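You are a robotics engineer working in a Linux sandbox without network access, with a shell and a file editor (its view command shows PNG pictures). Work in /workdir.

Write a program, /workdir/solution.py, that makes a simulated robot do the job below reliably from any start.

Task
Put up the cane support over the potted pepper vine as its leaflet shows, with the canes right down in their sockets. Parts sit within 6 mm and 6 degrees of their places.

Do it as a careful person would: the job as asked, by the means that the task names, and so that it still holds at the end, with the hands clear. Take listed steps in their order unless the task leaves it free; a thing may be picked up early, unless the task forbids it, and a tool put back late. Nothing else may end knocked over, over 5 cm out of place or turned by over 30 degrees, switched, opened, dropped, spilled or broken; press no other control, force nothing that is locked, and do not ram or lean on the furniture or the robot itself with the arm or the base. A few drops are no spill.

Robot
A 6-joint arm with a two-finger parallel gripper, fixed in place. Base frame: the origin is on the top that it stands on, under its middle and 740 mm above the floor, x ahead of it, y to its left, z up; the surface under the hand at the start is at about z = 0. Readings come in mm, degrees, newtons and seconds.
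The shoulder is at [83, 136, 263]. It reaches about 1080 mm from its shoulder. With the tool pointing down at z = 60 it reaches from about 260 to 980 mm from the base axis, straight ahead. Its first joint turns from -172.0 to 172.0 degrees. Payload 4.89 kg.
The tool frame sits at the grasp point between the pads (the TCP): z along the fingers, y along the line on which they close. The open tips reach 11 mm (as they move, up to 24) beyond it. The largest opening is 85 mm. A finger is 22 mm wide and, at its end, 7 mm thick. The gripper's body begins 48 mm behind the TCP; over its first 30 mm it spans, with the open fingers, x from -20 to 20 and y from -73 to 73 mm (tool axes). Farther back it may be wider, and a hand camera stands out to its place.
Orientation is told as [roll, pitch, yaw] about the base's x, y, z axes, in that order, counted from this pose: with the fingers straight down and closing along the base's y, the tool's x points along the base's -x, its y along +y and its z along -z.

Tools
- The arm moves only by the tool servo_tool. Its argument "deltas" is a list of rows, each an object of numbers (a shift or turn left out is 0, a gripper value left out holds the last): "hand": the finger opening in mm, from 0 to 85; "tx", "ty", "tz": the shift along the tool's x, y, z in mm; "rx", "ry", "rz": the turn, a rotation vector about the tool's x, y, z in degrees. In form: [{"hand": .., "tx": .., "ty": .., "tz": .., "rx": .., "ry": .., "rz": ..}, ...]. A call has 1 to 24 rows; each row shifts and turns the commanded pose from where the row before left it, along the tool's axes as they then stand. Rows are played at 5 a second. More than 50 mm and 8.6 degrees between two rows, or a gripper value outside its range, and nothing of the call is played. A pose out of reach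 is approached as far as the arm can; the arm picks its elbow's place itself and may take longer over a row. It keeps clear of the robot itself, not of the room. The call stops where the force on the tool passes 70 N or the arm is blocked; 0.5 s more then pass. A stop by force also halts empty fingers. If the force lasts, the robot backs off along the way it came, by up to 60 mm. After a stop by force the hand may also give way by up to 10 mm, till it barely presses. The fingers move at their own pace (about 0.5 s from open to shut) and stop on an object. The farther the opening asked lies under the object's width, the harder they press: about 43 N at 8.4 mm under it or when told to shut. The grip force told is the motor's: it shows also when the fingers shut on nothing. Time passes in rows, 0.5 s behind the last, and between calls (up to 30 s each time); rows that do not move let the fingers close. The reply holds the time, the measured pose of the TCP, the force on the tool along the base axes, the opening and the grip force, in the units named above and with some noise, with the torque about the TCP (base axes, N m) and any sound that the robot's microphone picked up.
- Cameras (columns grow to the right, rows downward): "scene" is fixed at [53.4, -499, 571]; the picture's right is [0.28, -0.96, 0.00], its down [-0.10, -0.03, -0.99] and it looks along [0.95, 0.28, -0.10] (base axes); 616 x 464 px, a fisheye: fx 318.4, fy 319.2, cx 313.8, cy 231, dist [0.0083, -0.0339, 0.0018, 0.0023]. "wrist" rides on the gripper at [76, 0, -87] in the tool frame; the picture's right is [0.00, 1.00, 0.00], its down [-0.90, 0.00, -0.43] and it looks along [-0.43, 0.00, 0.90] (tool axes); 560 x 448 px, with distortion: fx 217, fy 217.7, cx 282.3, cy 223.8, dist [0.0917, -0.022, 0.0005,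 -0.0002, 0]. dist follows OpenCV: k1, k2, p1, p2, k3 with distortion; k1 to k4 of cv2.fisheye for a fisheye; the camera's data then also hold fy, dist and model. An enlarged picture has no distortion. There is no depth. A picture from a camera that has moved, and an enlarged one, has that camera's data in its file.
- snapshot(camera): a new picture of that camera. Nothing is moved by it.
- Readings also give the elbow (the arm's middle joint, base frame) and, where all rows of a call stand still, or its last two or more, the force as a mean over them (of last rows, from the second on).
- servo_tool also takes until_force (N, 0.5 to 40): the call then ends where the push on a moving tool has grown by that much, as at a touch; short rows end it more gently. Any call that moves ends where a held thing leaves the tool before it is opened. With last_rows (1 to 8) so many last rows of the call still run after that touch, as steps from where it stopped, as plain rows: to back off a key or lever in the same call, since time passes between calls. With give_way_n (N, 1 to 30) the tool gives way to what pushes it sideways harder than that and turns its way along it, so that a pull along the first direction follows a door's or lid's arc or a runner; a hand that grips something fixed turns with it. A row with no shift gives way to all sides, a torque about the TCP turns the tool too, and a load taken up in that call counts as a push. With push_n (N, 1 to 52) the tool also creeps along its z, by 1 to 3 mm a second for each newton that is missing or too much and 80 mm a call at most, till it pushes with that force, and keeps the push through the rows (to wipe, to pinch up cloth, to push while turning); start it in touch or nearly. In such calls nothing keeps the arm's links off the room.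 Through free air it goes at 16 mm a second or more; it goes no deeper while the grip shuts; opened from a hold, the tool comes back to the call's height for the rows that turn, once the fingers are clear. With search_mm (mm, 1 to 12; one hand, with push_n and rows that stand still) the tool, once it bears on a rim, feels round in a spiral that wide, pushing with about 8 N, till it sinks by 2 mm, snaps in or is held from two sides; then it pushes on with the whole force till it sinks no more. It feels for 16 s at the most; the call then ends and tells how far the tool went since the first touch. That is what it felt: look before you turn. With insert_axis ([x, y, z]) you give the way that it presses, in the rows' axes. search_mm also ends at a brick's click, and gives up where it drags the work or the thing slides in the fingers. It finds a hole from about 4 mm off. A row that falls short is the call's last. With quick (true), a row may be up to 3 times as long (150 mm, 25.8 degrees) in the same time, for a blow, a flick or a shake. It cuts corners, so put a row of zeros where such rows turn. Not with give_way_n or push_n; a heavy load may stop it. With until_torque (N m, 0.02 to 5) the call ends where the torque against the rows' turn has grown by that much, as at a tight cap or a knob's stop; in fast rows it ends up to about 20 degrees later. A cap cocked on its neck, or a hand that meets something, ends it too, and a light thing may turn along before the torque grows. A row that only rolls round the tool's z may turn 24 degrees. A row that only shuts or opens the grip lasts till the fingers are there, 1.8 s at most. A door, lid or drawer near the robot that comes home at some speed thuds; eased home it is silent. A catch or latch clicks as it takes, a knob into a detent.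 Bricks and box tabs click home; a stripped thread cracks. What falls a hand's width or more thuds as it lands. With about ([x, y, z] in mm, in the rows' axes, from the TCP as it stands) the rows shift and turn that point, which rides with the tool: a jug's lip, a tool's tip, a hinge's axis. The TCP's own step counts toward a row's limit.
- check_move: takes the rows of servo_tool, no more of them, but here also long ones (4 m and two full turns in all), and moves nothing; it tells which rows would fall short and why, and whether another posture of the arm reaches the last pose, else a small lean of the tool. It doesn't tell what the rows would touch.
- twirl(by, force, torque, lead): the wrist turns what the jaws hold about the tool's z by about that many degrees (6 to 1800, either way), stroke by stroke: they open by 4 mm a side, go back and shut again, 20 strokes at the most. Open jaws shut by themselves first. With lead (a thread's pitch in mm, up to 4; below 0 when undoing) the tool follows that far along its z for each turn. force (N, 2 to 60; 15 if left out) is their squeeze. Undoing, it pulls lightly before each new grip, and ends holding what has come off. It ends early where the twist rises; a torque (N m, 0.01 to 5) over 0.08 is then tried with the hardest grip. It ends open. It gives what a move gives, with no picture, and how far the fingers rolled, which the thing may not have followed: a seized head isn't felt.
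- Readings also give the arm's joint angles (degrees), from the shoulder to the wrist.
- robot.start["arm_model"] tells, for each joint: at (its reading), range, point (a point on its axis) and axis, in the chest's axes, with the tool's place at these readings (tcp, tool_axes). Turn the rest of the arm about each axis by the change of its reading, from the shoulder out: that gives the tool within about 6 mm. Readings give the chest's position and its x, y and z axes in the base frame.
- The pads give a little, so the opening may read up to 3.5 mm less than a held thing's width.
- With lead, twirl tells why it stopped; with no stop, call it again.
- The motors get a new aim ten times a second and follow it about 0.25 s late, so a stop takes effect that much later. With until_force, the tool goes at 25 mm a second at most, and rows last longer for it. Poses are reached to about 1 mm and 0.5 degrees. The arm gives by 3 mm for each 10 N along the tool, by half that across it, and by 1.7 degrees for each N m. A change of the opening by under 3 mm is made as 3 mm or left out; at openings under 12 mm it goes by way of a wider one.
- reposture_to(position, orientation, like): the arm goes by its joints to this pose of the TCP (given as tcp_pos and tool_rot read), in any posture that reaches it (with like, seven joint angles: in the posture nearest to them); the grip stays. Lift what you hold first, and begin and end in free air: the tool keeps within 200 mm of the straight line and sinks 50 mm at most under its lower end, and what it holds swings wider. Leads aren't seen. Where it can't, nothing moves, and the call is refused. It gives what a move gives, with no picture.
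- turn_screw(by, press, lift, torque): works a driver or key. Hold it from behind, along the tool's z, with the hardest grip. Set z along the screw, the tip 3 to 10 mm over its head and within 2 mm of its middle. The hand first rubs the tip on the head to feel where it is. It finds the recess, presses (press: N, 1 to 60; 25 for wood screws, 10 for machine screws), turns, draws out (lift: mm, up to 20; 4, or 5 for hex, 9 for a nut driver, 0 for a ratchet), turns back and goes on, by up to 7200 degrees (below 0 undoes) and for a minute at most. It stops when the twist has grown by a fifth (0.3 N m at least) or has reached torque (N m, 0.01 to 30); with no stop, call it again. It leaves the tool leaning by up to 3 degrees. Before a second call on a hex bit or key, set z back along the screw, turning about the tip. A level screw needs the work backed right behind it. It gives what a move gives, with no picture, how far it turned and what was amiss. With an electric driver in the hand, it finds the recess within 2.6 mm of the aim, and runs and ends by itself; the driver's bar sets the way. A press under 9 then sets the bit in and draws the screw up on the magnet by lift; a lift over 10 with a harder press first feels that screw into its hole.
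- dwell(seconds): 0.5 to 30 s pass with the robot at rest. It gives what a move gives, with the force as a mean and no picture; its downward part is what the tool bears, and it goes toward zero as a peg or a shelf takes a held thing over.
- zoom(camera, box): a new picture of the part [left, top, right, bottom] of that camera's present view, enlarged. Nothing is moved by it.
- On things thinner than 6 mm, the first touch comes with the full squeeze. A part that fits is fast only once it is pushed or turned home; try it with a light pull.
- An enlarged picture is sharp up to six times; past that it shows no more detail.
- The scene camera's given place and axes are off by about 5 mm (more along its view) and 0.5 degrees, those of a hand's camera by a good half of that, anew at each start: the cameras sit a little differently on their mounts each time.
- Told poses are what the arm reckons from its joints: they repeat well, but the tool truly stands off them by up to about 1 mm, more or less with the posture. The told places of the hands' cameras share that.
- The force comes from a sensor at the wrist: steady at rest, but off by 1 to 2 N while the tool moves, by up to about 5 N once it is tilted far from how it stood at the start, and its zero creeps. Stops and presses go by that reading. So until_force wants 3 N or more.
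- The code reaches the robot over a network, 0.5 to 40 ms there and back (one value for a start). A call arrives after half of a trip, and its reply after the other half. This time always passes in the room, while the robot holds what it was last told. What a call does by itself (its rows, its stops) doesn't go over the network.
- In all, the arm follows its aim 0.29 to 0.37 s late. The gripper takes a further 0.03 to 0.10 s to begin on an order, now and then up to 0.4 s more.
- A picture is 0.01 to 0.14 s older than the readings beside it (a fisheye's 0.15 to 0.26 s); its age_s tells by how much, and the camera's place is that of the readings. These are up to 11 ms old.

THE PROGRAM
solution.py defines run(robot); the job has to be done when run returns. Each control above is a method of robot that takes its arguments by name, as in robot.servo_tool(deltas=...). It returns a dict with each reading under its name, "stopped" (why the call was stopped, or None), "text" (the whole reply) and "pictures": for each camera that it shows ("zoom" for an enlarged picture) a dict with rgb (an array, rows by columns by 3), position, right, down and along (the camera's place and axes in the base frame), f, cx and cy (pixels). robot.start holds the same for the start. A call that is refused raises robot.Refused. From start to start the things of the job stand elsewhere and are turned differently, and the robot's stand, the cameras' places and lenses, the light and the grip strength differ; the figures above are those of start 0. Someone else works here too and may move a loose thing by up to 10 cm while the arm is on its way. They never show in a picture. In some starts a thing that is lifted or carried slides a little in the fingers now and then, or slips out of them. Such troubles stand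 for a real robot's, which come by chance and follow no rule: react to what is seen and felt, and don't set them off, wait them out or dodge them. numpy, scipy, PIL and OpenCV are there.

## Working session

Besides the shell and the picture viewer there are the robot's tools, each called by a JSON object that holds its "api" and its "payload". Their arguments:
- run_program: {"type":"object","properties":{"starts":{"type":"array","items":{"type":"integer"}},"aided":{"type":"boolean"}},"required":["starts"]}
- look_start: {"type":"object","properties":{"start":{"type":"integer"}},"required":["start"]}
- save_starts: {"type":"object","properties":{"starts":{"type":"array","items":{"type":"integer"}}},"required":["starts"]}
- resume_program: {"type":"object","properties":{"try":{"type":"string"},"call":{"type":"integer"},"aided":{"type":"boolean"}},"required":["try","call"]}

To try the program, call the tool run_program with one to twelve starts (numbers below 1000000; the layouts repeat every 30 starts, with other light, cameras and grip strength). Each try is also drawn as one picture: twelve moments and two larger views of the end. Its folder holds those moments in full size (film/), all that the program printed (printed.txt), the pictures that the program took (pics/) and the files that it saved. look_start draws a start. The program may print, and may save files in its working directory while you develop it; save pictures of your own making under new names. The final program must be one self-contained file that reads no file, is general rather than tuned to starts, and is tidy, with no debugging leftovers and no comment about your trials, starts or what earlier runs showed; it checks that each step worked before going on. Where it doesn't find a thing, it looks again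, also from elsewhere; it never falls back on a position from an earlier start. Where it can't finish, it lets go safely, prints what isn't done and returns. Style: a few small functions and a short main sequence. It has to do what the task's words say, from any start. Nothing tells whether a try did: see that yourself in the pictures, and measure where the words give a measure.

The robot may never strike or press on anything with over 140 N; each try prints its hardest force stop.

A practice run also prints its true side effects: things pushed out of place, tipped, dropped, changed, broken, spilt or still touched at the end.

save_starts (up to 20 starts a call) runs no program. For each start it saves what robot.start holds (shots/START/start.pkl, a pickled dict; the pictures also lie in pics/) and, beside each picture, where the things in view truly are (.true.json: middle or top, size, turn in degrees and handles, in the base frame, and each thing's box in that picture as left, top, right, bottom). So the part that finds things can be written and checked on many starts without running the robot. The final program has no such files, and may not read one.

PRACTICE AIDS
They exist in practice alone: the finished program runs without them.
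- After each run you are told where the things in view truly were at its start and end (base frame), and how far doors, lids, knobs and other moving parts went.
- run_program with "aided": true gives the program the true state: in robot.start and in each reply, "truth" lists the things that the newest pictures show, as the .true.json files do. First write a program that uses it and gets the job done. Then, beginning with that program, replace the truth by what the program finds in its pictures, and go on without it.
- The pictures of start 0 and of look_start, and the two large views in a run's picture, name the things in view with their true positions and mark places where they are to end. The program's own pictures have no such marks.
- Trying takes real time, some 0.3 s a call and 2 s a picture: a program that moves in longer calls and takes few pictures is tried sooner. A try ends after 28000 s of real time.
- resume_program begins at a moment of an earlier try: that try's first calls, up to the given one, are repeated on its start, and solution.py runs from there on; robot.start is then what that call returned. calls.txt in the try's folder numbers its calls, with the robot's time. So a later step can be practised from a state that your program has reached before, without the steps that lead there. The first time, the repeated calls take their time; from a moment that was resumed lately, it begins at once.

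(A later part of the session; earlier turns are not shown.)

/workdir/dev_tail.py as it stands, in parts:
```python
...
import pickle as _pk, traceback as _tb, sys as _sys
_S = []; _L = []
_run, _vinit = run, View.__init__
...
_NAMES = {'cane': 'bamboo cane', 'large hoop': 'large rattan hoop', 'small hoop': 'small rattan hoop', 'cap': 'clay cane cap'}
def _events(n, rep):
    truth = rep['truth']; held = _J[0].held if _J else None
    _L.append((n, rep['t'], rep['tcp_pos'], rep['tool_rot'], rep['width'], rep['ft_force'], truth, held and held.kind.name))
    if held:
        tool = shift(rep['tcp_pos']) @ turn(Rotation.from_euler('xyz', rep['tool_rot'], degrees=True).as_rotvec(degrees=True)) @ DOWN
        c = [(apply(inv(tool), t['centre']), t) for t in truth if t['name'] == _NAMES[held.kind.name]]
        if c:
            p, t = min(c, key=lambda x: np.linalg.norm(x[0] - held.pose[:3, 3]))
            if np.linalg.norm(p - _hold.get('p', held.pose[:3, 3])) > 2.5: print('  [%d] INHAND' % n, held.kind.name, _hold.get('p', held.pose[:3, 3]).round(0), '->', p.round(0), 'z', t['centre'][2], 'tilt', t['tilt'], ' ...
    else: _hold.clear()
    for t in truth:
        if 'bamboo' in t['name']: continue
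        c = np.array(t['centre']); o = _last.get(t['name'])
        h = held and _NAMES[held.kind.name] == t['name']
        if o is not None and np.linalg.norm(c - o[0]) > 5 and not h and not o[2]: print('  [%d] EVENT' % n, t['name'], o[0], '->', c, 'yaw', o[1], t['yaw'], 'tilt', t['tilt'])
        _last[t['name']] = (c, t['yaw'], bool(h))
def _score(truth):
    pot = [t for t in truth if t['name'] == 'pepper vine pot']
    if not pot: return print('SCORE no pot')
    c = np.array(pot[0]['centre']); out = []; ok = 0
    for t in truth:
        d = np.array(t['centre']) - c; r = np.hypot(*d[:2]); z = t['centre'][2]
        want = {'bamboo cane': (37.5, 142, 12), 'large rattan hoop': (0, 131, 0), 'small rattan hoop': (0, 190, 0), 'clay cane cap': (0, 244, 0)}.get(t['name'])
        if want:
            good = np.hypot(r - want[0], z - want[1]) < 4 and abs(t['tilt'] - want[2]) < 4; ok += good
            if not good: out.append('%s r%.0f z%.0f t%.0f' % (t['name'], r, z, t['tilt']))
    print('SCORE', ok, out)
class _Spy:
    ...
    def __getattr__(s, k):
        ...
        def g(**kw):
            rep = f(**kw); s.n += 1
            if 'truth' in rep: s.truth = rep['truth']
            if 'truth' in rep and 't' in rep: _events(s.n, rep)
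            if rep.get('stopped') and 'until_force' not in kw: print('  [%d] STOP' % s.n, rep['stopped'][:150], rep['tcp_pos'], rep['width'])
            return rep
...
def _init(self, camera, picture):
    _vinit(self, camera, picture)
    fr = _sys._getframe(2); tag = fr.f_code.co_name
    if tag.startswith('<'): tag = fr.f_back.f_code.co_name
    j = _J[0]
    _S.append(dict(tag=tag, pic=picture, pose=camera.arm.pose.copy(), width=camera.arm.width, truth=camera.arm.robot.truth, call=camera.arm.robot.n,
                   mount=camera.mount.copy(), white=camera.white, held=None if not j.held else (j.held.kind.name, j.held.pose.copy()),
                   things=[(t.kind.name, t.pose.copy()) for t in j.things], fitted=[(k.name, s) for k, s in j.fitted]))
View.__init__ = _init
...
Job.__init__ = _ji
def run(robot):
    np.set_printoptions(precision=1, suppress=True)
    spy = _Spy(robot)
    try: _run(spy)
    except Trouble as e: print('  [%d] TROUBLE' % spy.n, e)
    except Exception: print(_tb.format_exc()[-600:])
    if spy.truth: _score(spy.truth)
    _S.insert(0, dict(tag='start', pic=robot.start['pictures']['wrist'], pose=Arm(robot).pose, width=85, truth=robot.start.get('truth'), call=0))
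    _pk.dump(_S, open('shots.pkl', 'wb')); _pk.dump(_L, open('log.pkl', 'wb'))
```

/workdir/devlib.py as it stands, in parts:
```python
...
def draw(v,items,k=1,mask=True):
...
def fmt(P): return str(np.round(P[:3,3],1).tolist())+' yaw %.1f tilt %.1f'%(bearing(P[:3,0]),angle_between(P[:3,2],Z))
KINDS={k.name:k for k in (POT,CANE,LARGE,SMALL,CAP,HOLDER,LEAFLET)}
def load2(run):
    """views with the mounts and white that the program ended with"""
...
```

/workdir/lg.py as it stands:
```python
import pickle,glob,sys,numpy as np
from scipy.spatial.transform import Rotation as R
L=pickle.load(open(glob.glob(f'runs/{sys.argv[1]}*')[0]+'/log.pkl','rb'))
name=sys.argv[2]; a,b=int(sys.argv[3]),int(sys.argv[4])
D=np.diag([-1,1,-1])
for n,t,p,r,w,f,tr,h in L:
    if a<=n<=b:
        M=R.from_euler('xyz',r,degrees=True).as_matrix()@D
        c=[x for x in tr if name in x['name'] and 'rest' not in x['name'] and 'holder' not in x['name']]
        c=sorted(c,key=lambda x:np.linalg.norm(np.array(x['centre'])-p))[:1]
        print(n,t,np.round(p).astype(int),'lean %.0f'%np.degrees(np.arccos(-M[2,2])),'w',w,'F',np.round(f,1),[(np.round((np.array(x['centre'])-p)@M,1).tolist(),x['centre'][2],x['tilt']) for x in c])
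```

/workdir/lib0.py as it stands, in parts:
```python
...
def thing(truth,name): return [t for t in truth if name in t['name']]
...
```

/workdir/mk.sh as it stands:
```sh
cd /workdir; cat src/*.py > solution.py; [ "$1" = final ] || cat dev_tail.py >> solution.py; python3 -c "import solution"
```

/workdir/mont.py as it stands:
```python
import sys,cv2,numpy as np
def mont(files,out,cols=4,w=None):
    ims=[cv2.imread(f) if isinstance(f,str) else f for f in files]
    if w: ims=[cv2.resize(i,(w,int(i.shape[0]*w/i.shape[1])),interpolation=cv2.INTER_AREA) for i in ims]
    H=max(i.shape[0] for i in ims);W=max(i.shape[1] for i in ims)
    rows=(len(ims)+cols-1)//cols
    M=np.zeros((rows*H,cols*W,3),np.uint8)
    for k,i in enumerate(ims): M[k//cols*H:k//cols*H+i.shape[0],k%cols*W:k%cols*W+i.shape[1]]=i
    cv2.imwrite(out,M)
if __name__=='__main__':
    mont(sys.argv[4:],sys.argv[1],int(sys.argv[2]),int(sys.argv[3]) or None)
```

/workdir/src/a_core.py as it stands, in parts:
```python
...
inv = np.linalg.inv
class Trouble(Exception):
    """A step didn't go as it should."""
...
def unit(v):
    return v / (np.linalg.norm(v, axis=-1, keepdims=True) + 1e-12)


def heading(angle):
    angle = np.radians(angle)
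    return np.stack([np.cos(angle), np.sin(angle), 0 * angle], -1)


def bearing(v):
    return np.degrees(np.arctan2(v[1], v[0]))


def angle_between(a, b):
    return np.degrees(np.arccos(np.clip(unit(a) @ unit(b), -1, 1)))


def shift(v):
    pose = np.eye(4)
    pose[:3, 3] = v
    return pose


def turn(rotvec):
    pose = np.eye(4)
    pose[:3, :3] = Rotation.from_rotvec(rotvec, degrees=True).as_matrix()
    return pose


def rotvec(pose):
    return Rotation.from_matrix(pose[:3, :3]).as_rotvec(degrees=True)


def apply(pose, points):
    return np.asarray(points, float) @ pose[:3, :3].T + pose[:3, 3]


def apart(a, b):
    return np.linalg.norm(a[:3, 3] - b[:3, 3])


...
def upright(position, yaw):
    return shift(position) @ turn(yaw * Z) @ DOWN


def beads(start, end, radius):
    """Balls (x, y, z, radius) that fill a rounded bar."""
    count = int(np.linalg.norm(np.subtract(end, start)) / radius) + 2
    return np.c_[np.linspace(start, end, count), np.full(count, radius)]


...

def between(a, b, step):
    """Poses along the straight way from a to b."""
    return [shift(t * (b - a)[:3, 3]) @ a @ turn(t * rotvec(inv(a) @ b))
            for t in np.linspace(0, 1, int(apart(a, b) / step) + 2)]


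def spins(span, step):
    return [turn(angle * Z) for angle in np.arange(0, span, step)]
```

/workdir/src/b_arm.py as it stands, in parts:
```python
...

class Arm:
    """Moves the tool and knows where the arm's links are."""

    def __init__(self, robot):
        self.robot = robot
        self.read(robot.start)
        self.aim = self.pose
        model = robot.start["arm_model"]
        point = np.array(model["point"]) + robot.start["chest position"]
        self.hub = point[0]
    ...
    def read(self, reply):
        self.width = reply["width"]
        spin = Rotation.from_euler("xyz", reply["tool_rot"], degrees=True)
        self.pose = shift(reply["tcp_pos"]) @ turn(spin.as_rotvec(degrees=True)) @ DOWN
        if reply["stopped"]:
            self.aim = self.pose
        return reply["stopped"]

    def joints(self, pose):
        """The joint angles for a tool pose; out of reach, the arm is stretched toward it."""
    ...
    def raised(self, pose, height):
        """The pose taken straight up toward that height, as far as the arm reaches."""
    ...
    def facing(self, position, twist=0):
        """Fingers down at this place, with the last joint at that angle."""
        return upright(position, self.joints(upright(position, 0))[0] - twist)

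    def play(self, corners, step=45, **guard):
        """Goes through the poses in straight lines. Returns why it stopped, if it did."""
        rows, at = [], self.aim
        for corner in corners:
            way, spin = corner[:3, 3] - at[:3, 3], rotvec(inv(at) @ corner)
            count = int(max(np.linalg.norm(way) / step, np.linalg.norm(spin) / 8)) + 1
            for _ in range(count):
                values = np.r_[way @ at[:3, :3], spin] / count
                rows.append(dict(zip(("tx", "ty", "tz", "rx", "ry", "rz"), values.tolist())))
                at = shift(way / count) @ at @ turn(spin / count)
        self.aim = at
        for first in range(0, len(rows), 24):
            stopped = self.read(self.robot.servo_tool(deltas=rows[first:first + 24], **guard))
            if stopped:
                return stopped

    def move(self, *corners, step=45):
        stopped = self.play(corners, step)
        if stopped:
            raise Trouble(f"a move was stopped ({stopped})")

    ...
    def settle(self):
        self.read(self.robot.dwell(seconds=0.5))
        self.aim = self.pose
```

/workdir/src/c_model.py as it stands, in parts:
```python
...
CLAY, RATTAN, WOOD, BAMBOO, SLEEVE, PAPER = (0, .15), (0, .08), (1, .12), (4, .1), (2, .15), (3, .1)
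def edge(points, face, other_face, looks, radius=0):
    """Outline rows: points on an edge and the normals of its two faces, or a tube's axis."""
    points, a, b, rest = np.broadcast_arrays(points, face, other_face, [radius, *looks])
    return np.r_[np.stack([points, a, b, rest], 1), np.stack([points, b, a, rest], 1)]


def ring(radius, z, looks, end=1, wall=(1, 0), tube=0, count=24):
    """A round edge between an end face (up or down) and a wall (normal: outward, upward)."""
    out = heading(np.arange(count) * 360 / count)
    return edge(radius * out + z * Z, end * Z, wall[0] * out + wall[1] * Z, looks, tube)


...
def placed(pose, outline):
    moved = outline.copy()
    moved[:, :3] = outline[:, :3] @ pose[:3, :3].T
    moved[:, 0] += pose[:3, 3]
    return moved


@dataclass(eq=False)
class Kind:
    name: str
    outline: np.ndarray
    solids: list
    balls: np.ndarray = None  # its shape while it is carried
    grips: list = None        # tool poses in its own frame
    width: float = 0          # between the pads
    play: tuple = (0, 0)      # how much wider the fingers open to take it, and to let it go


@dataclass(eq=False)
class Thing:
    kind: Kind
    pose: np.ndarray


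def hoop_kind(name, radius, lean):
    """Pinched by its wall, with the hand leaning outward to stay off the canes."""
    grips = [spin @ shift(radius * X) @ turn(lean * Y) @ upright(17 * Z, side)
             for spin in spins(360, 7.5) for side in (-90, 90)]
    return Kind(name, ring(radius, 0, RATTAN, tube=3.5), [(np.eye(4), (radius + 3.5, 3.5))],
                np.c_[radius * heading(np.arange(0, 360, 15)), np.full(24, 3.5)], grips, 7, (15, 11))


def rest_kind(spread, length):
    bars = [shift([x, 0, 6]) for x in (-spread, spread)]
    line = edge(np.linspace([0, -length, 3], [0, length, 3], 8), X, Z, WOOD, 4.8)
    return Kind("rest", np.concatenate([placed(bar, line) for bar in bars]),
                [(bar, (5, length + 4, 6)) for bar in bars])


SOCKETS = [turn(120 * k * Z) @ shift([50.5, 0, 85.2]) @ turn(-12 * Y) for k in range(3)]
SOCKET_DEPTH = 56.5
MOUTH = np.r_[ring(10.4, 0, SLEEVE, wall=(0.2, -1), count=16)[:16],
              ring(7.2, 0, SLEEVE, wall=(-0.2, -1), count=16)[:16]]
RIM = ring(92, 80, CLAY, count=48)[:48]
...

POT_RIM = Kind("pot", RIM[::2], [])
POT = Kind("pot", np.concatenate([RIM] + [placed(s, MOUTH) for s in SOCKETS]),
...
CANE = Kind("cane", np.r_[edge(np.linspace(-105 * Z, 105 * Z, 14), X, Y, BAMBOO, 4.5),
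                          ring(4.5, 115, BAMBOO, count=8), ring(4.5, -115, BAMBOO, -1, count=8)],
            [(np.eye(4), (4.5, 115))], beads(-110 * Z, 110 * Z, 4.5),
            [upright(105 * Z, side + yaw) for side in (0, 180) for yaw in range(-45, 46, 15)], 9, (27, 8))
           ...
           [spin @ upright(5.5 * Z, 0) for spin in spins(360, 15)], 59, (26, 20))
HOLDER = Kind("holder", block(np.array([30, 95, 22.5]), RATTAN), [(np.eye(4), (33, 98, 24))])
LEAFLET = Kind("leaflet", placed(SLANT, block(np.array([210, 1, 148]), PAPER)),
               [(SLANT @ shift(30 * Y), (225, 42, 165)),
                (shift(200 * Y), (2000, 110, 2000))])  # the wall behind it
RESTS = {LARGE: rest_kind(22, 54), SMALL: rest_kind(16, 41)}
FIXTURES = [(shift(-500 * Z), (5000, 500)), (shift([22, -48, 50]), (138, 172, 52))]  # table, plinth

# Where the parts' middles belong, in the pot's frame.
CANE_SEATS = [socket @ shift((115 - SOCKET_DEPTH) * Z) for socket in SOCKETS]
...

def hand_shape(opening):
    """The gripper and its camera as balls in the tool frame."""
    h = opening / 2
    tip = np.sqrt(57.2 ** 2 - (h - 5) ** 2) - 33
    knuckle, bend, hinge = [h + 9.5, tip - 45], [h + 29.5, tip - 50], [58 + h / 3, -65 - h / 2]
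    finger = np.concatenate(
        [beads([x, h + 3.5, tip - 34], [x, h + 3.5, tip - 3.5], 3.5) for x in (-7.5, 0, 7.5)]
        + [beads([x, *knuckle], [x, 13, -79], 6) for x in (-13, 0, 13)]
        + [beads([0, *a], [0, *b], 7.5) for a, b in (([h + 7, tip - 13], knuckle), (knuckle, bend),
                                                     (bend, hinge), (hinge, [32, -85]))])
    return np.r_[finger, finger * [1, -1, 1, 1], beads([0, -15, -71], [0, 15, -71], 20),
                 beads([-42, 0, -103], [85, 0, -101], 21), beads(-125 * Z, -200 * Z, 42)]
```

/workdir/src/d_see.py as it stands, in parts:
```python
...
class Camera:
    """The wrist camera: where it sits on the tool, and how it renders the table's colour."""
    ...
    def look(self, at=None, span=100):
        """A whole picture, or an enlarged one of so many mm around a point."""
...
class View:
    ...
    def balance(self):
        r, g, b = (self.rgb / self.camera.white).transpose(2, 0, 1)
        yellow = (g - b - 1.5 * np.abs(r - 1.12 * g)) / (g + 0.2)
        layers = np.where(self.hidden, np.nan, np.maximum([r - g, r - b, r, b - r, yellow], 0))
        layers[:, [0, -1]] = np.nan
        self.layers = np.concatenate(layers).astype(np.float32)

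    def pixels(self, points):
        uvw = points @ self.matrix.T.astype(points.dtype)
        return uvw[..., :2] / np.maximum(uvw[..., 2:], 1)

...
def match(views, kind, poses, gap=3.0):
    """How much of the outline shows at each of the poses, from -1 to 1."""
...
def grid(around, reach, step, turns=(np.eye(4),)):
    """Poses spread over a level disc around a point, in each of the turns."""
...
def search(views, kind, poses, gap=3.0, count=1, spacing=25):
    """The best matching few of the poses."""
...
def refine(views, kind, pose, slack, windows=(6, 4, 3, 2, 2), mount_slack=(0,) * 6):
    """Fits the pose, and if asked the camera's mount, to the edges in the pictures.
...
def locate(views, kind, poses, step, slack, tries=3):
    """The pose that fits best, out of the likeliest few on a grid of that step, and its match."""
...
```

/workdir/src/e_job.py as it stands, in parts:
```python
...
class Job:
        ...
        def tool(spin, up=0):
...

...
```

```bash
cd /workdir && cat > t5.py <<'E'
from devlib import *
np.set_printoptions(precision=1,suppress=True,linewidth=170)
ims=[]
for r in ('027_start159','027_start176','027_start156'):
    cam,V=load2(r)
    for i,v in enumerate(V):
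        if v.tag=='pick' and sum(n=='cane' for n,p in v.s['things']) and V[i-1].tag=='pick':
            H=[p for n,p in v.s['things'] if n=='holder'][0]
            canes=[np.array(t['centre']) for t in v.truth if 'bamboo' in t['name'] and t['tilt']<3]
            c=min(canes,key=lambda c:np.linalg.norm(c[:2]-v.tool[:2,3]))
            Hn=refine([V[i-1],v],HOLDER,H,(5,5,0,0,0,2),(5,3,2,2))
            slot=min((Hn@shift([0,y,97.5]) for y in (-65,0,65)),key=lambda p:np.linalg.norm(p[:3,3]-c))
            f=refine([v],CANE,shift(c),(5,5,0,0,0,0),(5,3,2,2))
            R=v.tool[:3,:3]
            print(r,i,'holder-derived err',(slot[:3,3]-c)@R,'fit err',(f[:3,3]-c)@R,'match',match([v],CANE,shift(c)).round(2),match([v],HOLDER,Hn).round(2))
            if len(ims)<8:
                u,w=v.pixels(apply(inv(v.tool@cam.mount),c+[0,0,70])).astype(int)
                ims.append(draw(v,[(CANE,shift(c))],4,False)[(w-50)*4:(w+50)*4,(u-22)*4:(u+22)*4])
cv2.imwrite('pics/m1.png',np.hstack(ims))
E
python3 t5.py; python3 lg.py 027_start159 bamboo 56 64
```

```text
027_start159 9 holder-derived err [-1.1  1.3  0. ] fit err [0.9 0.6 0. ] match [0.8] [0.9]
027_start159 15 holder-derived err [ 1.2  0.4 -0. ] fit err [ 2.6  0.3 -0. ] match [0.9] [1.]
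027_start159 23 holder-derived err [-0.8 -0.9  0. ] fit err [ 2.3 -0.9 -0. ] match [0.8] [0.9]
027_start176 9 holder-derived err [-0.6 -0.7 -0. ] fit err [ 3.3 -0.3  0. ] match [0.8] [0.9]
027_start176 15 holder-derived err [-0.8 -0.6 -0. ] fit err [ 0.5 -0.3  0. ] match [0.8] [1.]
027_start176 21 holder-derived err [-0.5 -0.1  0. ] fit err [ 3.1 -0.5 -0. ] match [0.8] [1.]
027_start156 16 holder-derived err [-1. -0.  0.] fit err [-1.  -0.7  0. ] match [0.8] [0.9]
027_start156 24 holder-derived err [-1.   0.5  0. ] fit err [ 2.2  0.  -0. ] match [0.7] [1.]
027_start156 30 holder-derived err [-0.  -0.7 -0. ] fit err [ 0.2 -0.6  0. ] match [0.8] [1.]
57 91.2 [ 434 -194  266] lean 0 w 36.0 F [-0.1 -0.1  0.2] [([7.0, -1.1, 145.6], 120.0, 0)]
58 93.4 [ 434 -194  225] lean 0 w 36.0 F [-0.4  0.2  0.1] [([7.2, -1.0, 104.8], 120.0, 0)]
59 94.7 [ 434 -194  225] lean 0 w 8.8 F [-0.1  0.   0.4] [([7.9, -0.3, 104.9], 120.0, 0)]
60 95.7 [ 434 -194  225] lean 0 w 8.8 F [-0.2  0.   0.5] [([7.9, -0.3, 104.9], 120.0, 0)]
61 97.2 [ 434 -194  276] lean 0 w 8.8 F [-0.4 -0.2 -0.9] [([8.0, -0.1, 104.5], 171.0, 0)]
62 102.8 [ 364 -406  507] lean 9 w 8.8 F [ 0.4  0.3 -0.1] [([9.3, 0.2, 104.9], 405.0, 9)]
63 104.9 [ 319 -472  506] lean 12 w 8.8 F [0.8 0.8 0.1] [([8.9, 1.0, 105.4], 405.0, 12)]
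64 105.9 [ 319 -472  506] lean 12 w 8.8 F [0.8 0.7 0. ] [([9.2, 1.1, 104.4], 406.0, 12)]
```

View /workdir/pics/m1.png

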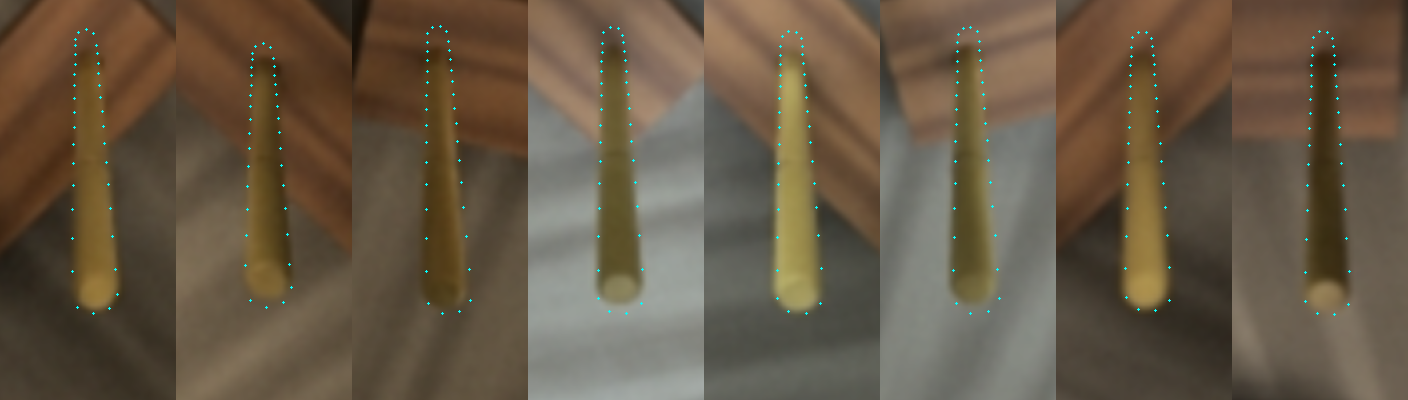

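```bash
cd /workdir && cp -r src src_v1 && python3 - <<'E'
s=open('src/b_arm.py').read()
s=s.replace('''        if reply["stopped"]:
            self.aim = self.pose
        return reply["stopped"]
''','''        stopped = reply["stopped"] or reply.get("out of reach, approached as far as the arm can")
        if stopped:
            self.aim = self.pose
        return stopped
''')
old=s[s.index('    def play('):s.index('    def move(')]
new='''    def play(self, corners, step=45, **guard):
        """Goes through the poses in straight lines. Returns why it stopped, if it did."""
        poses = [self.aim]
        for corner in corners:
            poses += between(poses[-1], corner, step, 8)[1:]
        self.aim, rows = poses[-1], rows_along(poses)
        for first in range(0, len(rows), 24):
            stopped = self.read(self.robot.servo_tool(deltas=rows[first:first + 24], **guard))
            if stopped:
                return stopped

    def allows(self, corners):
        """Whether the robot itself would follow these poses."""
        picks = np.unique(np.linspace(0, len(corners) - 1, 24).round().astype(int))
        rows = rows_along([self.aim] + [corners[k] for k in picks])
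        return "would fall short" not in self.robot.check_move(deltas=rows)

'''
s=s.replace(old,new)
s=s.replace('''class Arm:
''','''def rows_along(poses):
    steps = [inv(a) @ b for a, b in zip(poses, poses[1:])]
    return [dict(zip(("tx", "ty", "tz", "rx", "ry", "rz"), np.r_[s[:3, 3], rotvec(s)].tolist()))
            for s in steps]


class Arm:
''')
open('src/b_arm.py','w').write(s)

s=open('src/a_core.py').read()
old=s[s.index('def between('):s.index('def spins(')]
new='''def between(a, b, step, angle):
    """Poses along the straight way from a to b, at most that step and that angle apart."""
    spin = rotvec(inv(a) @ b)
    count = int(max(apart(a, b) / step, np.linalg.norm(spin) / angle)) + 2
    return [shift(t * (b - a)[:3, 3]) @ a @ turn(t * spin) for t in np.linspace(0, 1, count)]


def aligned(pose, to):
    """The pose brought to the other's place and z axis, with as little turning as need be."""
    axis = unit(np.cross(pose[:3, 2], to[:3, 2]))
    turned = turn(axis * angle_between(pose[:3, 2], to[:3, 2])) @ pose
    turned[:3, 3] = to[:3, 3]
    return turned


def tilts(about_x, about_y):
    return [turn([x, y, 0]) for x, y in product(about_x, about_y)]


'''
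s=s.replace(old,new)
open('src/a_core.py','w').write(s)

s=open('src/c_model.py').read()
old=s[s.index('@dataclass(eq=False)\nclass Kind'):s.index('def rest_kind')]
new='''@dataclass(eq=False)
class Kind:
    name: str
    outline: np.ndarray
    solids: list = ()


@dataclass(eq=False)
class Part(Kind):
    balls: np.ndarray = None  # its shape while it is carried
    grips: list = None        # tool poses in its own frame
    openings: tuple = None    # of the fingers: to take it, on it, and to let it go
    pivot: float = 0          # how far beyond the TCP the pads pinch it
    sway: list = None         # how it may turn about that point
    hover: float = 0          # from how far above its seat it is lowered by touch
    press: tuple = None       # how far past its seat it is aimed, and the force that ends it


@dataclass(eq=False)
class Thing:
    kind: Kind
    pose: np.ndarray


def hoop_kind(name, radius, hover):
    """Pinched by its wall, with the hand leaning outward to stay off the canes."""
    grips = [spin @ shift(radius * X) @ turn(lean * Y) @ upright(18 * Z, side)
             for spin in spins(360, 7.5) for lean in (23, 36) for side in (-90, 90)]
    return Part(name, ring(radius, 0, RATTAN, tube=3.5, count=36), [(np.eye(4), (radius + 3.5, 3.5))],
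                balls=np.c_[radius * heading(np.arange(0, 360, 15)), np.full(24, 3.5)],
                grips=grips, openings=(19, 8.5, 17), pivot=18,
                sway=tilts(np.arange(-25, 26, 2.5), range(-12, 13, 4)), hover=hover, press=(0, 4))


'''
s=s.replace(old,new)
s=s.replace('''def rest_kind(spread, length):''','''def rest_kind(name, spread, length):''').replace('Kind("rest", np','Kind(name, np')
old=s[s.index('POT_RIM = Kind'):s.index('HOLDER = Kind')]
new='''POT_RIM = Kind("pot", RIM[::2])
POT = Kind("pot", np.concatenate([RIM] + [placed(s, MOUTH) for s in SOCKETS]),
           [(shift(42 * Z), (93, 42)), (shift(125 * Z), (20, 42))])
CANE = Part("cane", np.r_[edge(np.linspace(-105 * Z, 105 * Z, 14), X, Y, BAMBOO, 4.5),
                          ring(4.5, 115, BAMBOO, count=12), ring(4.5, -115, BAMBOO, -1, count=12)],
            [(np.eye(4), (4.5, 115))], balls=beads(-110 * Z, 110 * Z, 4.5),
            grips=[spin @ upright(105 * Z, 0) for spin in spins(360, 15)], openings=(36, 9, 17),
            pivot=5, sway=tilts([0], np.arange(-20, 20.1, 0.5)), hover=SOCKET_DEPTH + 90, press=(8, 8))
CANE_TOP = Kind("cane", CANE.outline[CANE.outline[:, 0, 2] > -50])
LARGE = hoop_kind("large hoop", 47.5, 150)
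SMALL = hoop_kind("small hoop", 34.5, 90)
CAP = Part("cap", np.r_[ring(22, 16.5, CLAY, wall=(1, 0.4)), ring(29.5, -16.5, CLAY, -1),
                        ring(29.5, -8.5, CLAY, wall=(1, -1), count=12)], [(np.eye(4), (30, 16.5))],
           balls=np.c_[15 * heading(np.arange(0, 360, 45)), np.full(8, 15)],
           grips=[spin @ upright(5.5 * Z, 0) for spin in spins(360, 15)], openings=(85, 58, 79),
           pivot=14, sway=tilts([0], range(-20, 21, 4)), hover=50, press=(8, 5))
'''
s=s.replace(old,new)
s=s.replace('''RESTS = {LARGE: rest_kind(22, 54), SMALL: rest_kind(16, 41)}
FIXTURES = [(shift(-500 * Z), (5000, 500)), (shift([22, -48, 50]), (138, 172, 52))]  # table, plinth
''','''RESTS = {LARGE: rest_kind("large rest", 22, 54), SMALL: rest_kind("small rest", 16, 41)}
FIXTURES = [(shift(-500 * Z), (5000, 500)),            # the table
            (shift([22, -48, 50]), (138, 172, 52)),    # the robot's plinth
            (shift([-75, -168, 0]), (28, 2000))]       # and its mast
''')
old=s[s.index("# Where the parts' middles"):s.index('def hand_shape')]
new='''# The leaflet's steps: each part, and where its middle belongs in the pot's frame.
STEPS = [(CANE, socket @ shift((115 - SOCKET_DEPTH) * Z)) for socket in SOCKETS] + [
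    (LARGE, shift(130.5 * Z)), (SMALL, shift(189.5 * Z)), (CAP, shift(243.5 * Z))]


'''
s=s.replace(old,new)
open('src/c_model.py','w').write(s)
E
cat > src/e_job.py <<'E'


# ---------------------------------------------------------------- the job

FOUND = 0.62            # the least match at which a thing counts as seen
HIGH, CLEAR = 450, 340  # tool heights for looking about and for moving over everything
LEVEL = (8, 8, 0, 0, 0, 0)
MOUNT_SLACK = (3, 3, 5, 0.6, 0.6, 0.6)


class Job:
    def __init__(self, robot):
        self.arm = Arm(robot)
        self.camera = Camera(self.arm)
        self.pot = None
        self.things = []    # what stands about on the table
        self.fitted = []    # the numbers of the steps that are done
        self.askew = {}     # by step: parts that are on the pot, but not yet in their place
        self.held = None    # the part in the hand, with its pose in the tool frame
        self.grasp = None   # that pose as it was when the fingers shut
        self.origin = None  # where the held part was taken from

    # ---- keeping clear

    def solids(self, but=None):
        things = self.things + list(self.askew.values())
        things += [Thing(STEPS[k][0], self.seat(k)) for k in self.fitted]
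        return FIXTURES + [(thing.pose @ own, size) for thing in things if thing is not but
                           for own, size in thing.kind.solids]

    def gaps(self, corners, balls, but=None):
        poses = [pose for a, b in zip(corners, corners[1:]) for pose in between(a, b, 30, 20)[1:]]
        solids = self.solids(but)
        return np.min([self.arm.gaps(pose, balls, solids) for pose in corners[:1] + poses], axis=0)

    def plan(self, goal, height, then=()):
        """A clear route to the goal, if there is one."""
        arm, balls = self.arm, hand_shape(self.arm.width)
        if self.held:
            own = self.held.kind.balls
            balls = np.r_[balls, np.c_[apply(self.held.pose, own[:, :3]), own[:, 3]]]
        for extra in (0, 80, 160):
            route = arm.route(goal, height + extra)
            least = np.minimum(self.gaps(route[:1], balls) - 1, 0)
            if np.all(self.gaps(route[:-1], balls) > least) and arm.allows([*route, *then]):
                return route

    def approach(self, ways, opening, height, but=None):
        """Goes to above the way (tool poses, from the outside in) that leaves the most room.

        Returns which one that is.
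        """
        arm, balls = self.arm, hand_shape(opening)
        twist, costs = arm.joints(arm.aim)[5], {}
        for k, way in enumerate(ways):
            if all(map(arm.reaches, way)) and self.gaps(way[-1:], balls, but).min() > 0:
                top = arm.raised(way[0], height)
                gaps = self.gaps([top, *way], balls, but)
                if gaps.min() > 0:
                    costs[k] = (np.exp(-gaps / 6).sum() + max(CLEAR - top[2, 3], 0) / 200
                                + abs(arm.joints(top)[5] - twist) / 4000)
        for k in sorted(costs, key=costs.get)[:20]:
            route = self.plan(arm.raised(ways[k][0], height), height, ways[k])
            if route:
                arm.move(*route)
                return k
        raise Trouble("there is no room for the hand")

    # ---- finding things

    def look_round(self, place, twists, zoom_on=None):
        """Pictures from one place, with the hand turned to each twist that it can get to."""
        views = []
        if self.arm.joints(self.arm.aim)[5] * (twists[0] - twists[-1]) < 0:
            twists = twists[::-1]
        for twist in twists:
            route = self.plan(self.arm.facing(place, twist), min(place[2], CLEAR))
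            if route:
                self.arm.move(*route)
                views.append(self.camera.look(zoom_on, 230))
        return views

    def find_pot(self):
        here, twist = self.arm.pose[:3, 3], self.arm.joints(self.arm.pose)[5]
        for radius, swing in ((480, 0), (400, 30), (400, -30), (400, -60)):
            place = heading(bearing(here) + swing) * min(np.hypot(*here[:2]), radius) + HIGH * Z
            for twist in (twist, 120, 0, -120):
                for view in self.look_round(place, [twist]):
                    pose, score = locate([view], POT_RIM, grid(place - HIGH * Z, 700, 5), 5, LEVEL)
                    if score > 0.8:
                        return pose
        raise Trouble("the pot isn't to be seen")

    def survey(self):
        """Finds the pot, measures the camera's mount on it, and finds everything around it."""
        camera, pose = self.camera, self.find_pot()
        high = self.look_round(pose[:3, 3] + HIGH * Z, (-120, 0, 120))
        if len(high) < 2:
            raise Trouble("the hand can't get over the pot")
        camera.white = np.nanmedian(np.concatenate([v.rgb[v.hidden == 0] for v in high]), axis=0)
        for view in high:
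            view.balance()
        pose, _ = locate(high[-1:], POT_RIM, grid(pose[:3, 3], 130, 4), 4, LEVEL)
        low = self.look_round(pose[:3, 3] + 215 * Z, (-120, 0, 120), pose[:3, 3] + 80 * Z)
        told = camera.mount
        pose = refine(high + low, POT_RIM, pose, LEVEL, (10, 8, 6, 4), MOUNT_SLACK)
        pose, = search(low or high, POT, grid(pose[:3, 3], 0, 1, spins(120, 2)), 1.6)
        pose = refine(high + low, POT, pose, (3, 3, 0, 0, 0, 3), (3, 2, 1.5, 1.5), MOUNT_SLACK)
        if min(match([view], POT_RIM, pose, 2)[0] for view in high + low) < 0.75:
            camera.mount = told
            raise Trouble("the pictures of the pot don't agree")
        self.pot = Thing(POT, pose)
        self.things = [self.pot]
        self.take_stock(high)

    def known(self, kind):
        return [thing for thing in self.things if thing.kind is kind]

    def take_stock(self, views):
        """Adds the things that these pictures show and that aren't known yet."""
        middle = self.pot.pose[:3, 3]
        wanted = [kind for k, (kind, _) in enumerate(STEPS) if k not in [*self.fitted, *self.askew]]

        def add(kind, poses, step, slack, least=FOUND):
            if not self.known(kind):
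                pose, score = locate(views, kind, poses, step, slack)
                if score > least:
                    self.things.append(Thing(kind, pose))

        poses = grid(middle, 600, 25, spins(360, 8))
        facing_pot = np.einsum("nk,nk->n", poses[:, :3, 3] - middle, poses[:, :3, 1]) > 150
        add(LEAFLET, poses[facing_pot], 25, (30, 30, 0, 0, 0, 6), 0.35)
        add(HOLDER, grid(middle + 22.5 * Z, 500, 12, spins(180, 10)), 12, (10, 10, 0, 0, 0, 6))
        for holder in self.known(HOLDER):
            slots = [holder.pose @ shift([0, y, 97.5]) for y in (-65, 0, 65)]
            print("slots", match(views, CANE_TOP, slots))
            self.things = [thing for thing in self.things if thing.kind is not CANE] + [
                Thing(CANE, slot) for slot in slots if match(views, CANE_TOP, slot) > 0.3]
        for kind, z in ((LARGE, 15.5), (SMALL, 15.5), (CAP, 16.5)):
            if kind in wanted:
                add(kind, grid(middle + z * Z, 500, 4), 4, LEVEL)
        for kind, rest in RESTS.items():
            for hoop in self.known(kind):
                add(rest, grid(hoop.pose[:3, 3] * [1, 1, 0], 0, 1, spins(180, 3)), 2, (2, 2, 0, 0, 0, 3), 0.3)

    def find(self, kind):
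        """The loose part of this kind that is nearest to the pot. Looks for one if none is known."""
        for offset in (0 * X, 200 * X, 200 * Y, -200 * X, -200 * Y):
            if not self.known(kind):
                views = self.look_round(self.pot.pose[:3, 3] + offset + HIGH * Z, (-120, 0, 120))
                if views:
                    self.follow(views, self.pot)
                    self.take_stock(views)
        if not self.known(kind):
            raise Trouble(f"no {kind.name} is to be seen")
        return min(self.known(kind), key=lambda part: apart(part.pose, self.pot.pose))

    def follow(self, views, thing):
        """Brings a standing thing's pose up to date, also if it was moved. True if it is seen."""
        kind, old = thing.kind, thing.pose
        if kind is CANE:
            return match(views, CANE_TOP, old)[0] > 0.3
        shape = POT_RIM if kind is POT else kind
        slack = (5, 5, 0, 0, 0, 2 * (kind in (POT, HOLDER)))
        pose = refine(views, kind, old, slack, (5, 3, 2, 2))
        if match(views, shape, pose)[0] < FOUND:
            step, yaws = (12, range(-40, 41, 10)) if kind is HOLDER else (4, [0])
            turns = [turn(rotvec(old) + yaw * Z) for yaw in yaws]
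            pose, score = locate(views, shape, grid(old[:3, 3], 130, step, turns), step, slack)
            if score < 0.75:
                return False
            if kind is POT:
                pose, = search(views, POT, [pose @ turn(yaw * Z) for yaw in range(-58, 60, 2)], 1.6)
                pose = refine(views, POT, pose, slack, (3, 2, 2))
            print(kind.name, "moved", (pose - old)[:3, 3])
        thing.pose = pose
        riders = {POT: self.askew.values(), HOLDER: self.known(CANE)}.get(kind, ())
        for rider in riders:
            rider.pose = pose @ inv(old) @ rider.pose
        return True

    def check(self, views, thing):
        """Follows the thing and its neighbours. Returns how far the one that moved most did."""
        near = [t for t in self.things if t.kind in (POT, HOLDER, LARGE, SMALL, CAP)
                and apart(t.pose, thing.pose) < 250 and t is not thing]
        before = [t.pose for t in near + [thing]]
        for other in near:
            self.follow(views, other)
        if thing not in self.askew.values() and not self.follow(views, thing):
            raise Trouble(f"the {thing.kind.name} isn't where it was")
        return max(apart(t.pose, old) for t, old in zip(near + [thing], before))

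    # ---- handling

    def seat(self, step):
        return self.pot.pose @ STEPS[step][1]

    def get_ready(self, part):
        """Brings the open fingers to 70 mm before the part. Returns the grip that they face."""
        arm, kind = self.arm, part.kind
        for _ in range(4):
            ways = [[part.pose @ grip @ shift(-70 * Z), part.pose @ grip] for grip in kind.grips]
            grip = kind.grips[self.approach(ways, kind.openings[0], CLEAR, part)]
            arm.grip(kind.openings[0])
            if self.check([self.camera.look()], part) < 8:
                arm.move(part.pose @ grip @ shift(-70 * Z))
                if self.check([self.camera.look()], part) < 4:
                    return grip
        raise Trouble(f"the {kind.name} doesn't stay where it is")

    def pick(self, part, lift):
        arm, kind = self.arm, part.kind
        grip = self.get_ready(part)
        arm.move(part.pose @ grip @ shift(-40 * Z))
        arm.play([part.pose @ grip], 4, until_force=5)
        if apart(arm.pose, part.pose @ grip) < 4:
            arm.grip(0)
            arm.settle()
        if abs(arm.width - kind.openings[1]) > 4:
            arm.grip(kind.openings[0])
            arm.move(arm.aim @ shift(-70 * Z), step=15)
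            raise Trouble(f"the fingers missed the {kind.name}")
        self.things = [thing for thing in self.things if thing is not part]
        self.held, self.grasp, self.origin = Thing(kind, inv(grip)), inv(grip), part.pose
        arm.move(shift(lift * (part.pose[:3, 2] if kind is CANE else Z)) @ arm.aim, step=15)

    def inspect_grip(self, views):
        """Measures how the part sits in the fingers."""
        kind, tool = self.held.kind, self.arm.pose
        own = shift(-kind.pivot * Z) @ self.grasp
        shape = Kind(kind.name, placed(own, kind.outline))
        pose, = search(views, shape, tool @ shift(kind.pivot * Z) @ kind.sway, 2)
        pose = refine(views, shape, pose, (1.5, 0.5, 1.5, 1 if kind is CANE else 3, 3, 0.5))
        self.held.pose = inv(tool) @ pose @ own
        self.note = match(views, shape, pose, 2)[0]

    def over(self, seat, height):
        """The tool pose that has the held part at that height over the seat."""
        return aligned(self.arm.aim @ self.held.pose, seat @ shift(height * Z)) @ inv(self.held.pose)

    def carry(self, step):
        """Brings the held part to hover over its seat."""
        arm, kind = self.arm, self.held.kind
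        for _ in range(4):
            seat = self.seat(step)
            tools = [seat @ spin @ inv(self.held.pose) for spin in spins(360, 5)]
            if kind is CANE:
                tools = [tool for tool in tools if angle_between(tool[:3, 0], seat[:3, 0]) < 28]
            ways = [[shift(kind.hover * seat[:3, 2]) @ tool, tool, tool @ shift(-50 * Z), tool]
                    for tool in tools]
            way = ways[self.approach(ways, kind.openings[2], CLEAR + 165 * (kind is CANE))]
            views = [self.camera.look()]
            self.inspect_grip(views)
            if self.check(views, self.pot) < 8 and apart(self.over(seat, 0), way[-1]) < 8:
                break
        for _ in range(3):
            arm.move(self.over(self.seat(step), kind.hover))
            views = [self.camera.look()]
            if kind is CANE:
                views.append(self.camera.look(apply(arm.pose @ self.held.pose, -115 * Z), 110))
            self.check(views, self.pot)
            self.inspect_grip(views)
            if apart(arm.pose, self.over(self.seat(step), kind.hover)) < 4:
                return
        raise Trouble(f"the {kind.name} can't be lined up")

    def set_down(self, seat, height):
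        """Lowers the held part by touch from that height, and lets go if it got to the seat."""
        arm, kind = self.arm, self.held.kind
        beyond, force = kind.press
        start = self.over(seat, height)
        arm.move(start, step=20)
        touched = arm.play([self.over(seat, -beyond)], 4, until_force=force)
        short = (inv(seat) @ arm.pose @ self.held.pose)[2, 3]
        if short > 15 or (beyond and not touched):
            arm.move(start, step=15)
            raise Trouble(f"the {kind.name} didn't come to rest in its place ({short:.0f} mm)")
        self.let_go()

    def let_go(self):
        self.arm.grip(self.held.kind.openings[2])
        self.held = None
        self.arm.move(self.arm.aim @ shift(-50 * Z), step=15)
        self.arm.move(self.arm.raised(self.arm.aim, CLEAR))
        self.arm.grip(85)

    def review(self):
        """Measures the parts on the pot from two sides, and sorts out those not in their place."""
        middle = self.pot.pose[:3, 3]
        views = self.look_round(middle + CLEAR * Z, (-90, 90), middle + 160 * Z)
        if len(views) < 2 or not self.follow(views, self.pot):
            raise Trouble("the pot can't be seen from two sides")
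        steps, self.fitted, self.askew = sorted([*self.fitted, *self.askew]), [], {}
        for step in steps:
            kind, seat = STEPS[step][0], self.seat(step)
            if kind is CANE:
                shape, leans, slack = CANE_TOP, [np.eye(4)], (1, 1, 4, 1, 1, 0)
            else:
                shape, leans, slack = kind, tilts(*[range(-24, 25, 6)] * 2), (4, 4, 4, 4, 4, 0)
            poses = [seat @ shift(z * Z) @ lean for z in range(0, 60, 3) for lean in leans]
            pose, score = locate(views, shape, poses, 3, slack)
            self.seen.append((step, pose, score))
            if score < 0.45:
                print(f"The {kind.name} is no longer on the pot.")
            elif kind is CANE and steps[-1] > 2 or (
                    apart(pose, seat) < 4.5 and angle_between(pose[:3, 2], seat[:3, 2]) < 4.5):
                self.fitted.append(step)
            else:
                self.askew[step] = Thing(kind, pose)

    def fit(self, step):
        """One step of the leaflet."""
        kind = STEPS[step][0]
        if step in self.askew:
            self.pick(self.askew[step], 15)
            del self.askew[step]
            self.inspect_grip([self.camera.look()])
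            self.set_down(self.seat(step), 15)
        else:
            if not self.held:
                self.pick(self.find(kind), 60)
            self.carry(step)
            self.set_down(self.seat(step), kind.hover)
        self.fitted.append(step)
        self.review()

    def recover(self):
        """After a trouble: finds out what is in the hand, and forgets what may have changed."""
        self.arm.settle()
        if self.held and self.arm.width < self.held.kind.openings[1] - 4:
            self.held = None
        if self.pot and not self.held:
            self.things = [t for t in self.things if not isinstance(t.kind, Part) or t.kind is CANE]
            views = self.look_round(self.pot.pose[:3, 3] + HIGH * Z, (-120, 0, 120))
            self.follow(views, self.pot)
            self.take_stock(views)

    def to_do(self):
        return [step for step in range(len(STEPS)) if step not in self.fitted]

    seen = []


def run(robot):
    job, troubles = Job(robot), 0
    while job.to_do() and troubles < 5:
        try:
            if not job.pot:
                job.survey()
            job.fit(job.to_do()[0])
        except Trouble as trouble:
            print("Trouble:", trouble)
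            troubles += 1
            job.recover()
E
python3 - <<'E'
s=open('/workdir/dev_tail.py').read()
s=s.replace("fitted=[(k.name, s) for k, s in j.fitted]))","fitted=[(STEPS[k][0].name, STEPS[k][1]) for k in j.fitted], grasp=j.grasp))")
s=s.replace("if rep.get('stopped') and 'until_force' not in kw: print('  [%d] STOP' % s.n, rep['stopped'][:150], rep['tcp_pos'], rep['width'])",
"""st = rep.get('stopped') or rep.get('out of reach, approached as far as the arm can')
            if st and not ('until_force' in kw and 'grown' in str(st) + rep['text']): _pr('STOP', str(st)[:150], rep['tcp_pos'], rep['width'])
            if k == 'check_move' and 'would fall short' in rep: _pr('CHECK', str(rep['would fall short'])[-130:]) if len(_C) < 2 else 0; _C.append(1)""")
s=s.replace("_S = []; _L = []","_S = []; _L = []; _C = []; _SP = []\nimport builtins as _b\ndef _pr(*a): _b.print('  [%d]' % _SP[0].n, *a)\ndef print(*a): _b.print(*a) if str(a[0])[:3] in ('  [', 'SCO') else _pr(*a)")
s=s.replace("    spy = _Spy(robot)\n","    spy = _Spy(robot); _SP.append(spy)\n")
# in-hand: compare belief with truth after every measurement, and truth with truth for slides
s=s.replace("if np.linalg.norm(p - _hold.get('p', held.pose[:3, 3])) > 2.5: print('  [%d] INHAND' % n, held.kind.name, _hold.get('p', held.pose[:3, 3]).round(0), '->', p.round(0), 'z', t['centre'][2], 'tilt', t['tilt'], 'w', rep['width']); _hold['p'] = p",
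"""q = _hold.setdefault('p', p if np.linalg.norm(p - held.pose[:3, 3]) < 9 and 'hoop' in held.kind.name else held.pose[:3, 3])
            if np.linalg.norm(p - q) > 3.5 and rep['width'] < held.kind.openings[1] + 4: print('  [%d] INHAND' % n, held.kind.name, q.round(0), '->', p.round(0), 'z', t['centre'][2], 'tilt', t['tilt'], 'w', rep['width']); _hold['p'] = p""")
s=s.replace("def run(robot):\n    np.set","""_ig, _rv = Job.inspect_grip, Job.review
def _tr(name, near):
    c = [t for t in _SP[0].truth or [] if t['name'] == _NAMES[name]]
    return min(c, key=lambda t: np.linalg.norm(t['centre'] - near)) if c else None
def _ig2(self, views):
    _ig(self, views); p = self.arm.pose @ self.held.pose; t = _tr(self.held.kind.name, p[:3, 3])
    if t:
        e = (p[:3, 3] - t['centre']) @ self.arm.pose[:3, :3]; dt = angle_between(p[:3, 2], Z) - t['tilt']
        if np.linalg.norm(e) > 3.5 or abs(dt) > 3 or self.note < .5: _pr('GRIPFIT', self.held.kind.name, 'err', e.round(0), 'tilt err %.0f' % dt, 'match %.2f' % self.note)
def _rv2(self):
    del self.seen[:]; _rv(self)
    for step, p, score in self.seen:
        t = _tr(STEPS[step][0].name, p[:3, 3])
        if t:
            e = p[:3, 3] - t['centre']; tilt = angle_between(p[:3, 2], Z); _R.append((step, e, tilt, t['tilt'], score, t['centre'][2]))
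            if step not in self.fitted or score < .55 or step > 2 and (np.linalg.norm(e) > 2.5 or abs(tilt - t['tilt']) > 2): _pr('REVIEW', step, 'err', e.round(0), 'tilt %.1f true %d' % (tilt, t['tilt']), 'z', t['centre'][2], 'match %.2f' % score)
_R = []; Job.inspect_grip, Job.review = _ig2, _rv2
def run(robot):
    np.set""")
s=s.replace("_pk.dump(_L, open('log.pkl', 'wb'))","_pk.dump(_L, open('log.pkl', 'wb')); _pk.dump(_R, open('rev.pkl', 'wb'))")
s=s.replace("""            if not good: out.append('%s r%.0f z%.0f t%.0f' % (t['name'], r, z, t['tilt']))""","""            if not good or 'hoop' in t['name']: out.append('%s r%.0f z%.0f t%.0f' % (t['name'][:6], r, z, t['tilt']))""")
s=s.replace("np.hypot(r - want[0], z - want[1]) < 4 and abs(t['tilt'] - want[2]) < 4","np.hypot(r - want[0], z - want[1]) < 5 and abs(t['tilt'] - want[2]) <= 5")
open('/workdir/dev_tail.py','w').write(s)
s=open('/workdir/devlib.py').read()
s=s.replace("(POT,CANE,LARGE,SMALL,CAP,HOLDER,LEAFLET)}","(POT,CANE,LARGE,SMALL,CAP,HOLDER,LEAFLET,*RESTS.values())}")
open('/workdir/devlib.py','w').write(s)
E
sh mk.sh
```

```text
(no output)
```

{"api": "run_program", "payload": {"starts": [174], "aided": true}}

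```text
start 174: the program ran to its end; ended at 404 s after 313 calls; force stops 0; side effects: none; picture: runs/035_start174/film.png
truly, at the start (base frame, mm): pepper vine pot middle [337.0, -482.0, 84.0], turned -100.0 degrees; bamboo cane middle [289.0, -224.0, 120.0], turned -90.0 degrees; bamboo cane middle [354.0, -224.0, 120.0], turned -90.0 degrees; bamboo cane middle [419.0, -224.0, 120.0], turned -90.0 degrees; large rattan hoop middle [354.0, -690.0, 16.0], turned -117.0 degrees; small rattan hoop middle [387.0, -310.0, 16.0], turned -90.0 degrees; clay cane cap middle [504.0, -423.0, 17.0], turned 16.0 degrees; small hoop rest middle [387.0, -310.0, 6.0], turned -90.0 degrees; cane holder middle [354.0, -223.0, 23.0], turned -90.0 degrees
truly, at the end (base frame, mm): pepper vine pot middle [337.0, -482.0, 84.0], turned -100.0 degrees; bamboo cane middle [313.0, -510.0, 142.0], turned 152.0 degrees; bamboo cane middle [325.0, -447.0, 142.0], turned -150.0 degrees; bamboo cane middle [373.0, -488.0, 142.0], turned -107.0 degrees; large rattan hoop middle [337.0, -482.0, 130.0], turned -53.0 degrees; small rattan hoop middle [337.0, -482.0, 189.0], turned -101.0 degrees; clay cane cap middle [504.0, -423.0, 17.0], turned 16.0 degrees
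  [28] slots [1.  0.8 1. ]
  [45] GRIPFIT cane err [-9.  0. -1.] tilt err -5 match 0.95
  [50] GRIPFIT cane err [-8.  0. -1.] tilt err -5 match 0.86
  [53] STOP stopped in row 6: the force on the tool changed by as much as was asked; the commanded pose now lies on the row's line, as far along as the tool got [336.7, -476.7, 283.9] 8.8
  [54] Trouble: the cane didn't come to rest in its place (39 mm)
  [59] GRIPFIT cane err [-13.   0.  -1.] tilt err -8 match 0.90
  [64] GRIPFIT cane err [-7.  1. -1.] tilt err -5 match 0.86
  [67] STOP stopped in row 6: the force on the tool changed by as much as was asked; the commanded pose now lies on the row's line, as far along as the tool got [336.6, -477.2, 284.7] 8.8
  [68] Trouble: the cane didn't come to rest in its place (40 mm)
  [73] GRIPFIT cane err [-15.   0.  -2.] tilt err -8 match 0.93
  [78] GRIPFIT cane err [-9. -0. -1.] tilt err -6 match 0.90
  [81] STOP stopped in row 6: the force on the tool changed by as much as was asked; the commanded pose now lies on the row's line, as far along as the tool got [334.6, -475.6, 283.7] 8.8
  [82] Trouble: the cane didn't come to rest in its place (39 mm)
  [87] GRIPFIT cane err [-16.   1.  -2.] tilt err -9 match 0.92
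  [95] STOP stopped in row 15: the force on the tool changed by as much as was asked; the commanded pose now lies on the row's line, as far along as the tool got [331.3, -466.8, 246.7] 8.8
  [134] STOP stopped in row 15: the force on the tool changed by as much as was asked; the commanded pose now lies on the row's line, as far along as the tool got [326.3, -494.0, 246.9] 8.8
  [164] GRIPFIT cane err [-7. -1. -1.] tilt err -3 match 0.92
  [172] STOP stopped in row 15: the force on the tool changed by as much as was asked; the commanded pose now lies on the row's line, as far along as the tool got [351.3, -485.6, 246.1] 8.8
  [185] REVIEW 1 err [ 0.  2. 13.] tilt 12.4 true 12 z 142.0 match 0.82
  [198] INHAND cane [  0.  -0. 105.] -> [  1.   1. 117.] z 157.0 tilt 12 w 8.8
  [200] GRIPFIT cane err [ -2.  -0. -13.] tilt err -1 match 0.87
  [202] STOP stopped in row 4: the force on the tool changed by as much as was asked; the commanded pose now lies on the row's line, as far along as the tool got [328.2, -494.3, 257.2] 8.8
  [287] Trouble: there is no room for the hand
  [300] slots [-0. -0.  0.]
  [300] Trouble: there is no room for the hand
  [313] slots [-0. -0.  0.]
SCORE 5 ['large  r0 z130 t3', 'small  r0 z189 t1', 'clay c r177 z17 t0']
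```

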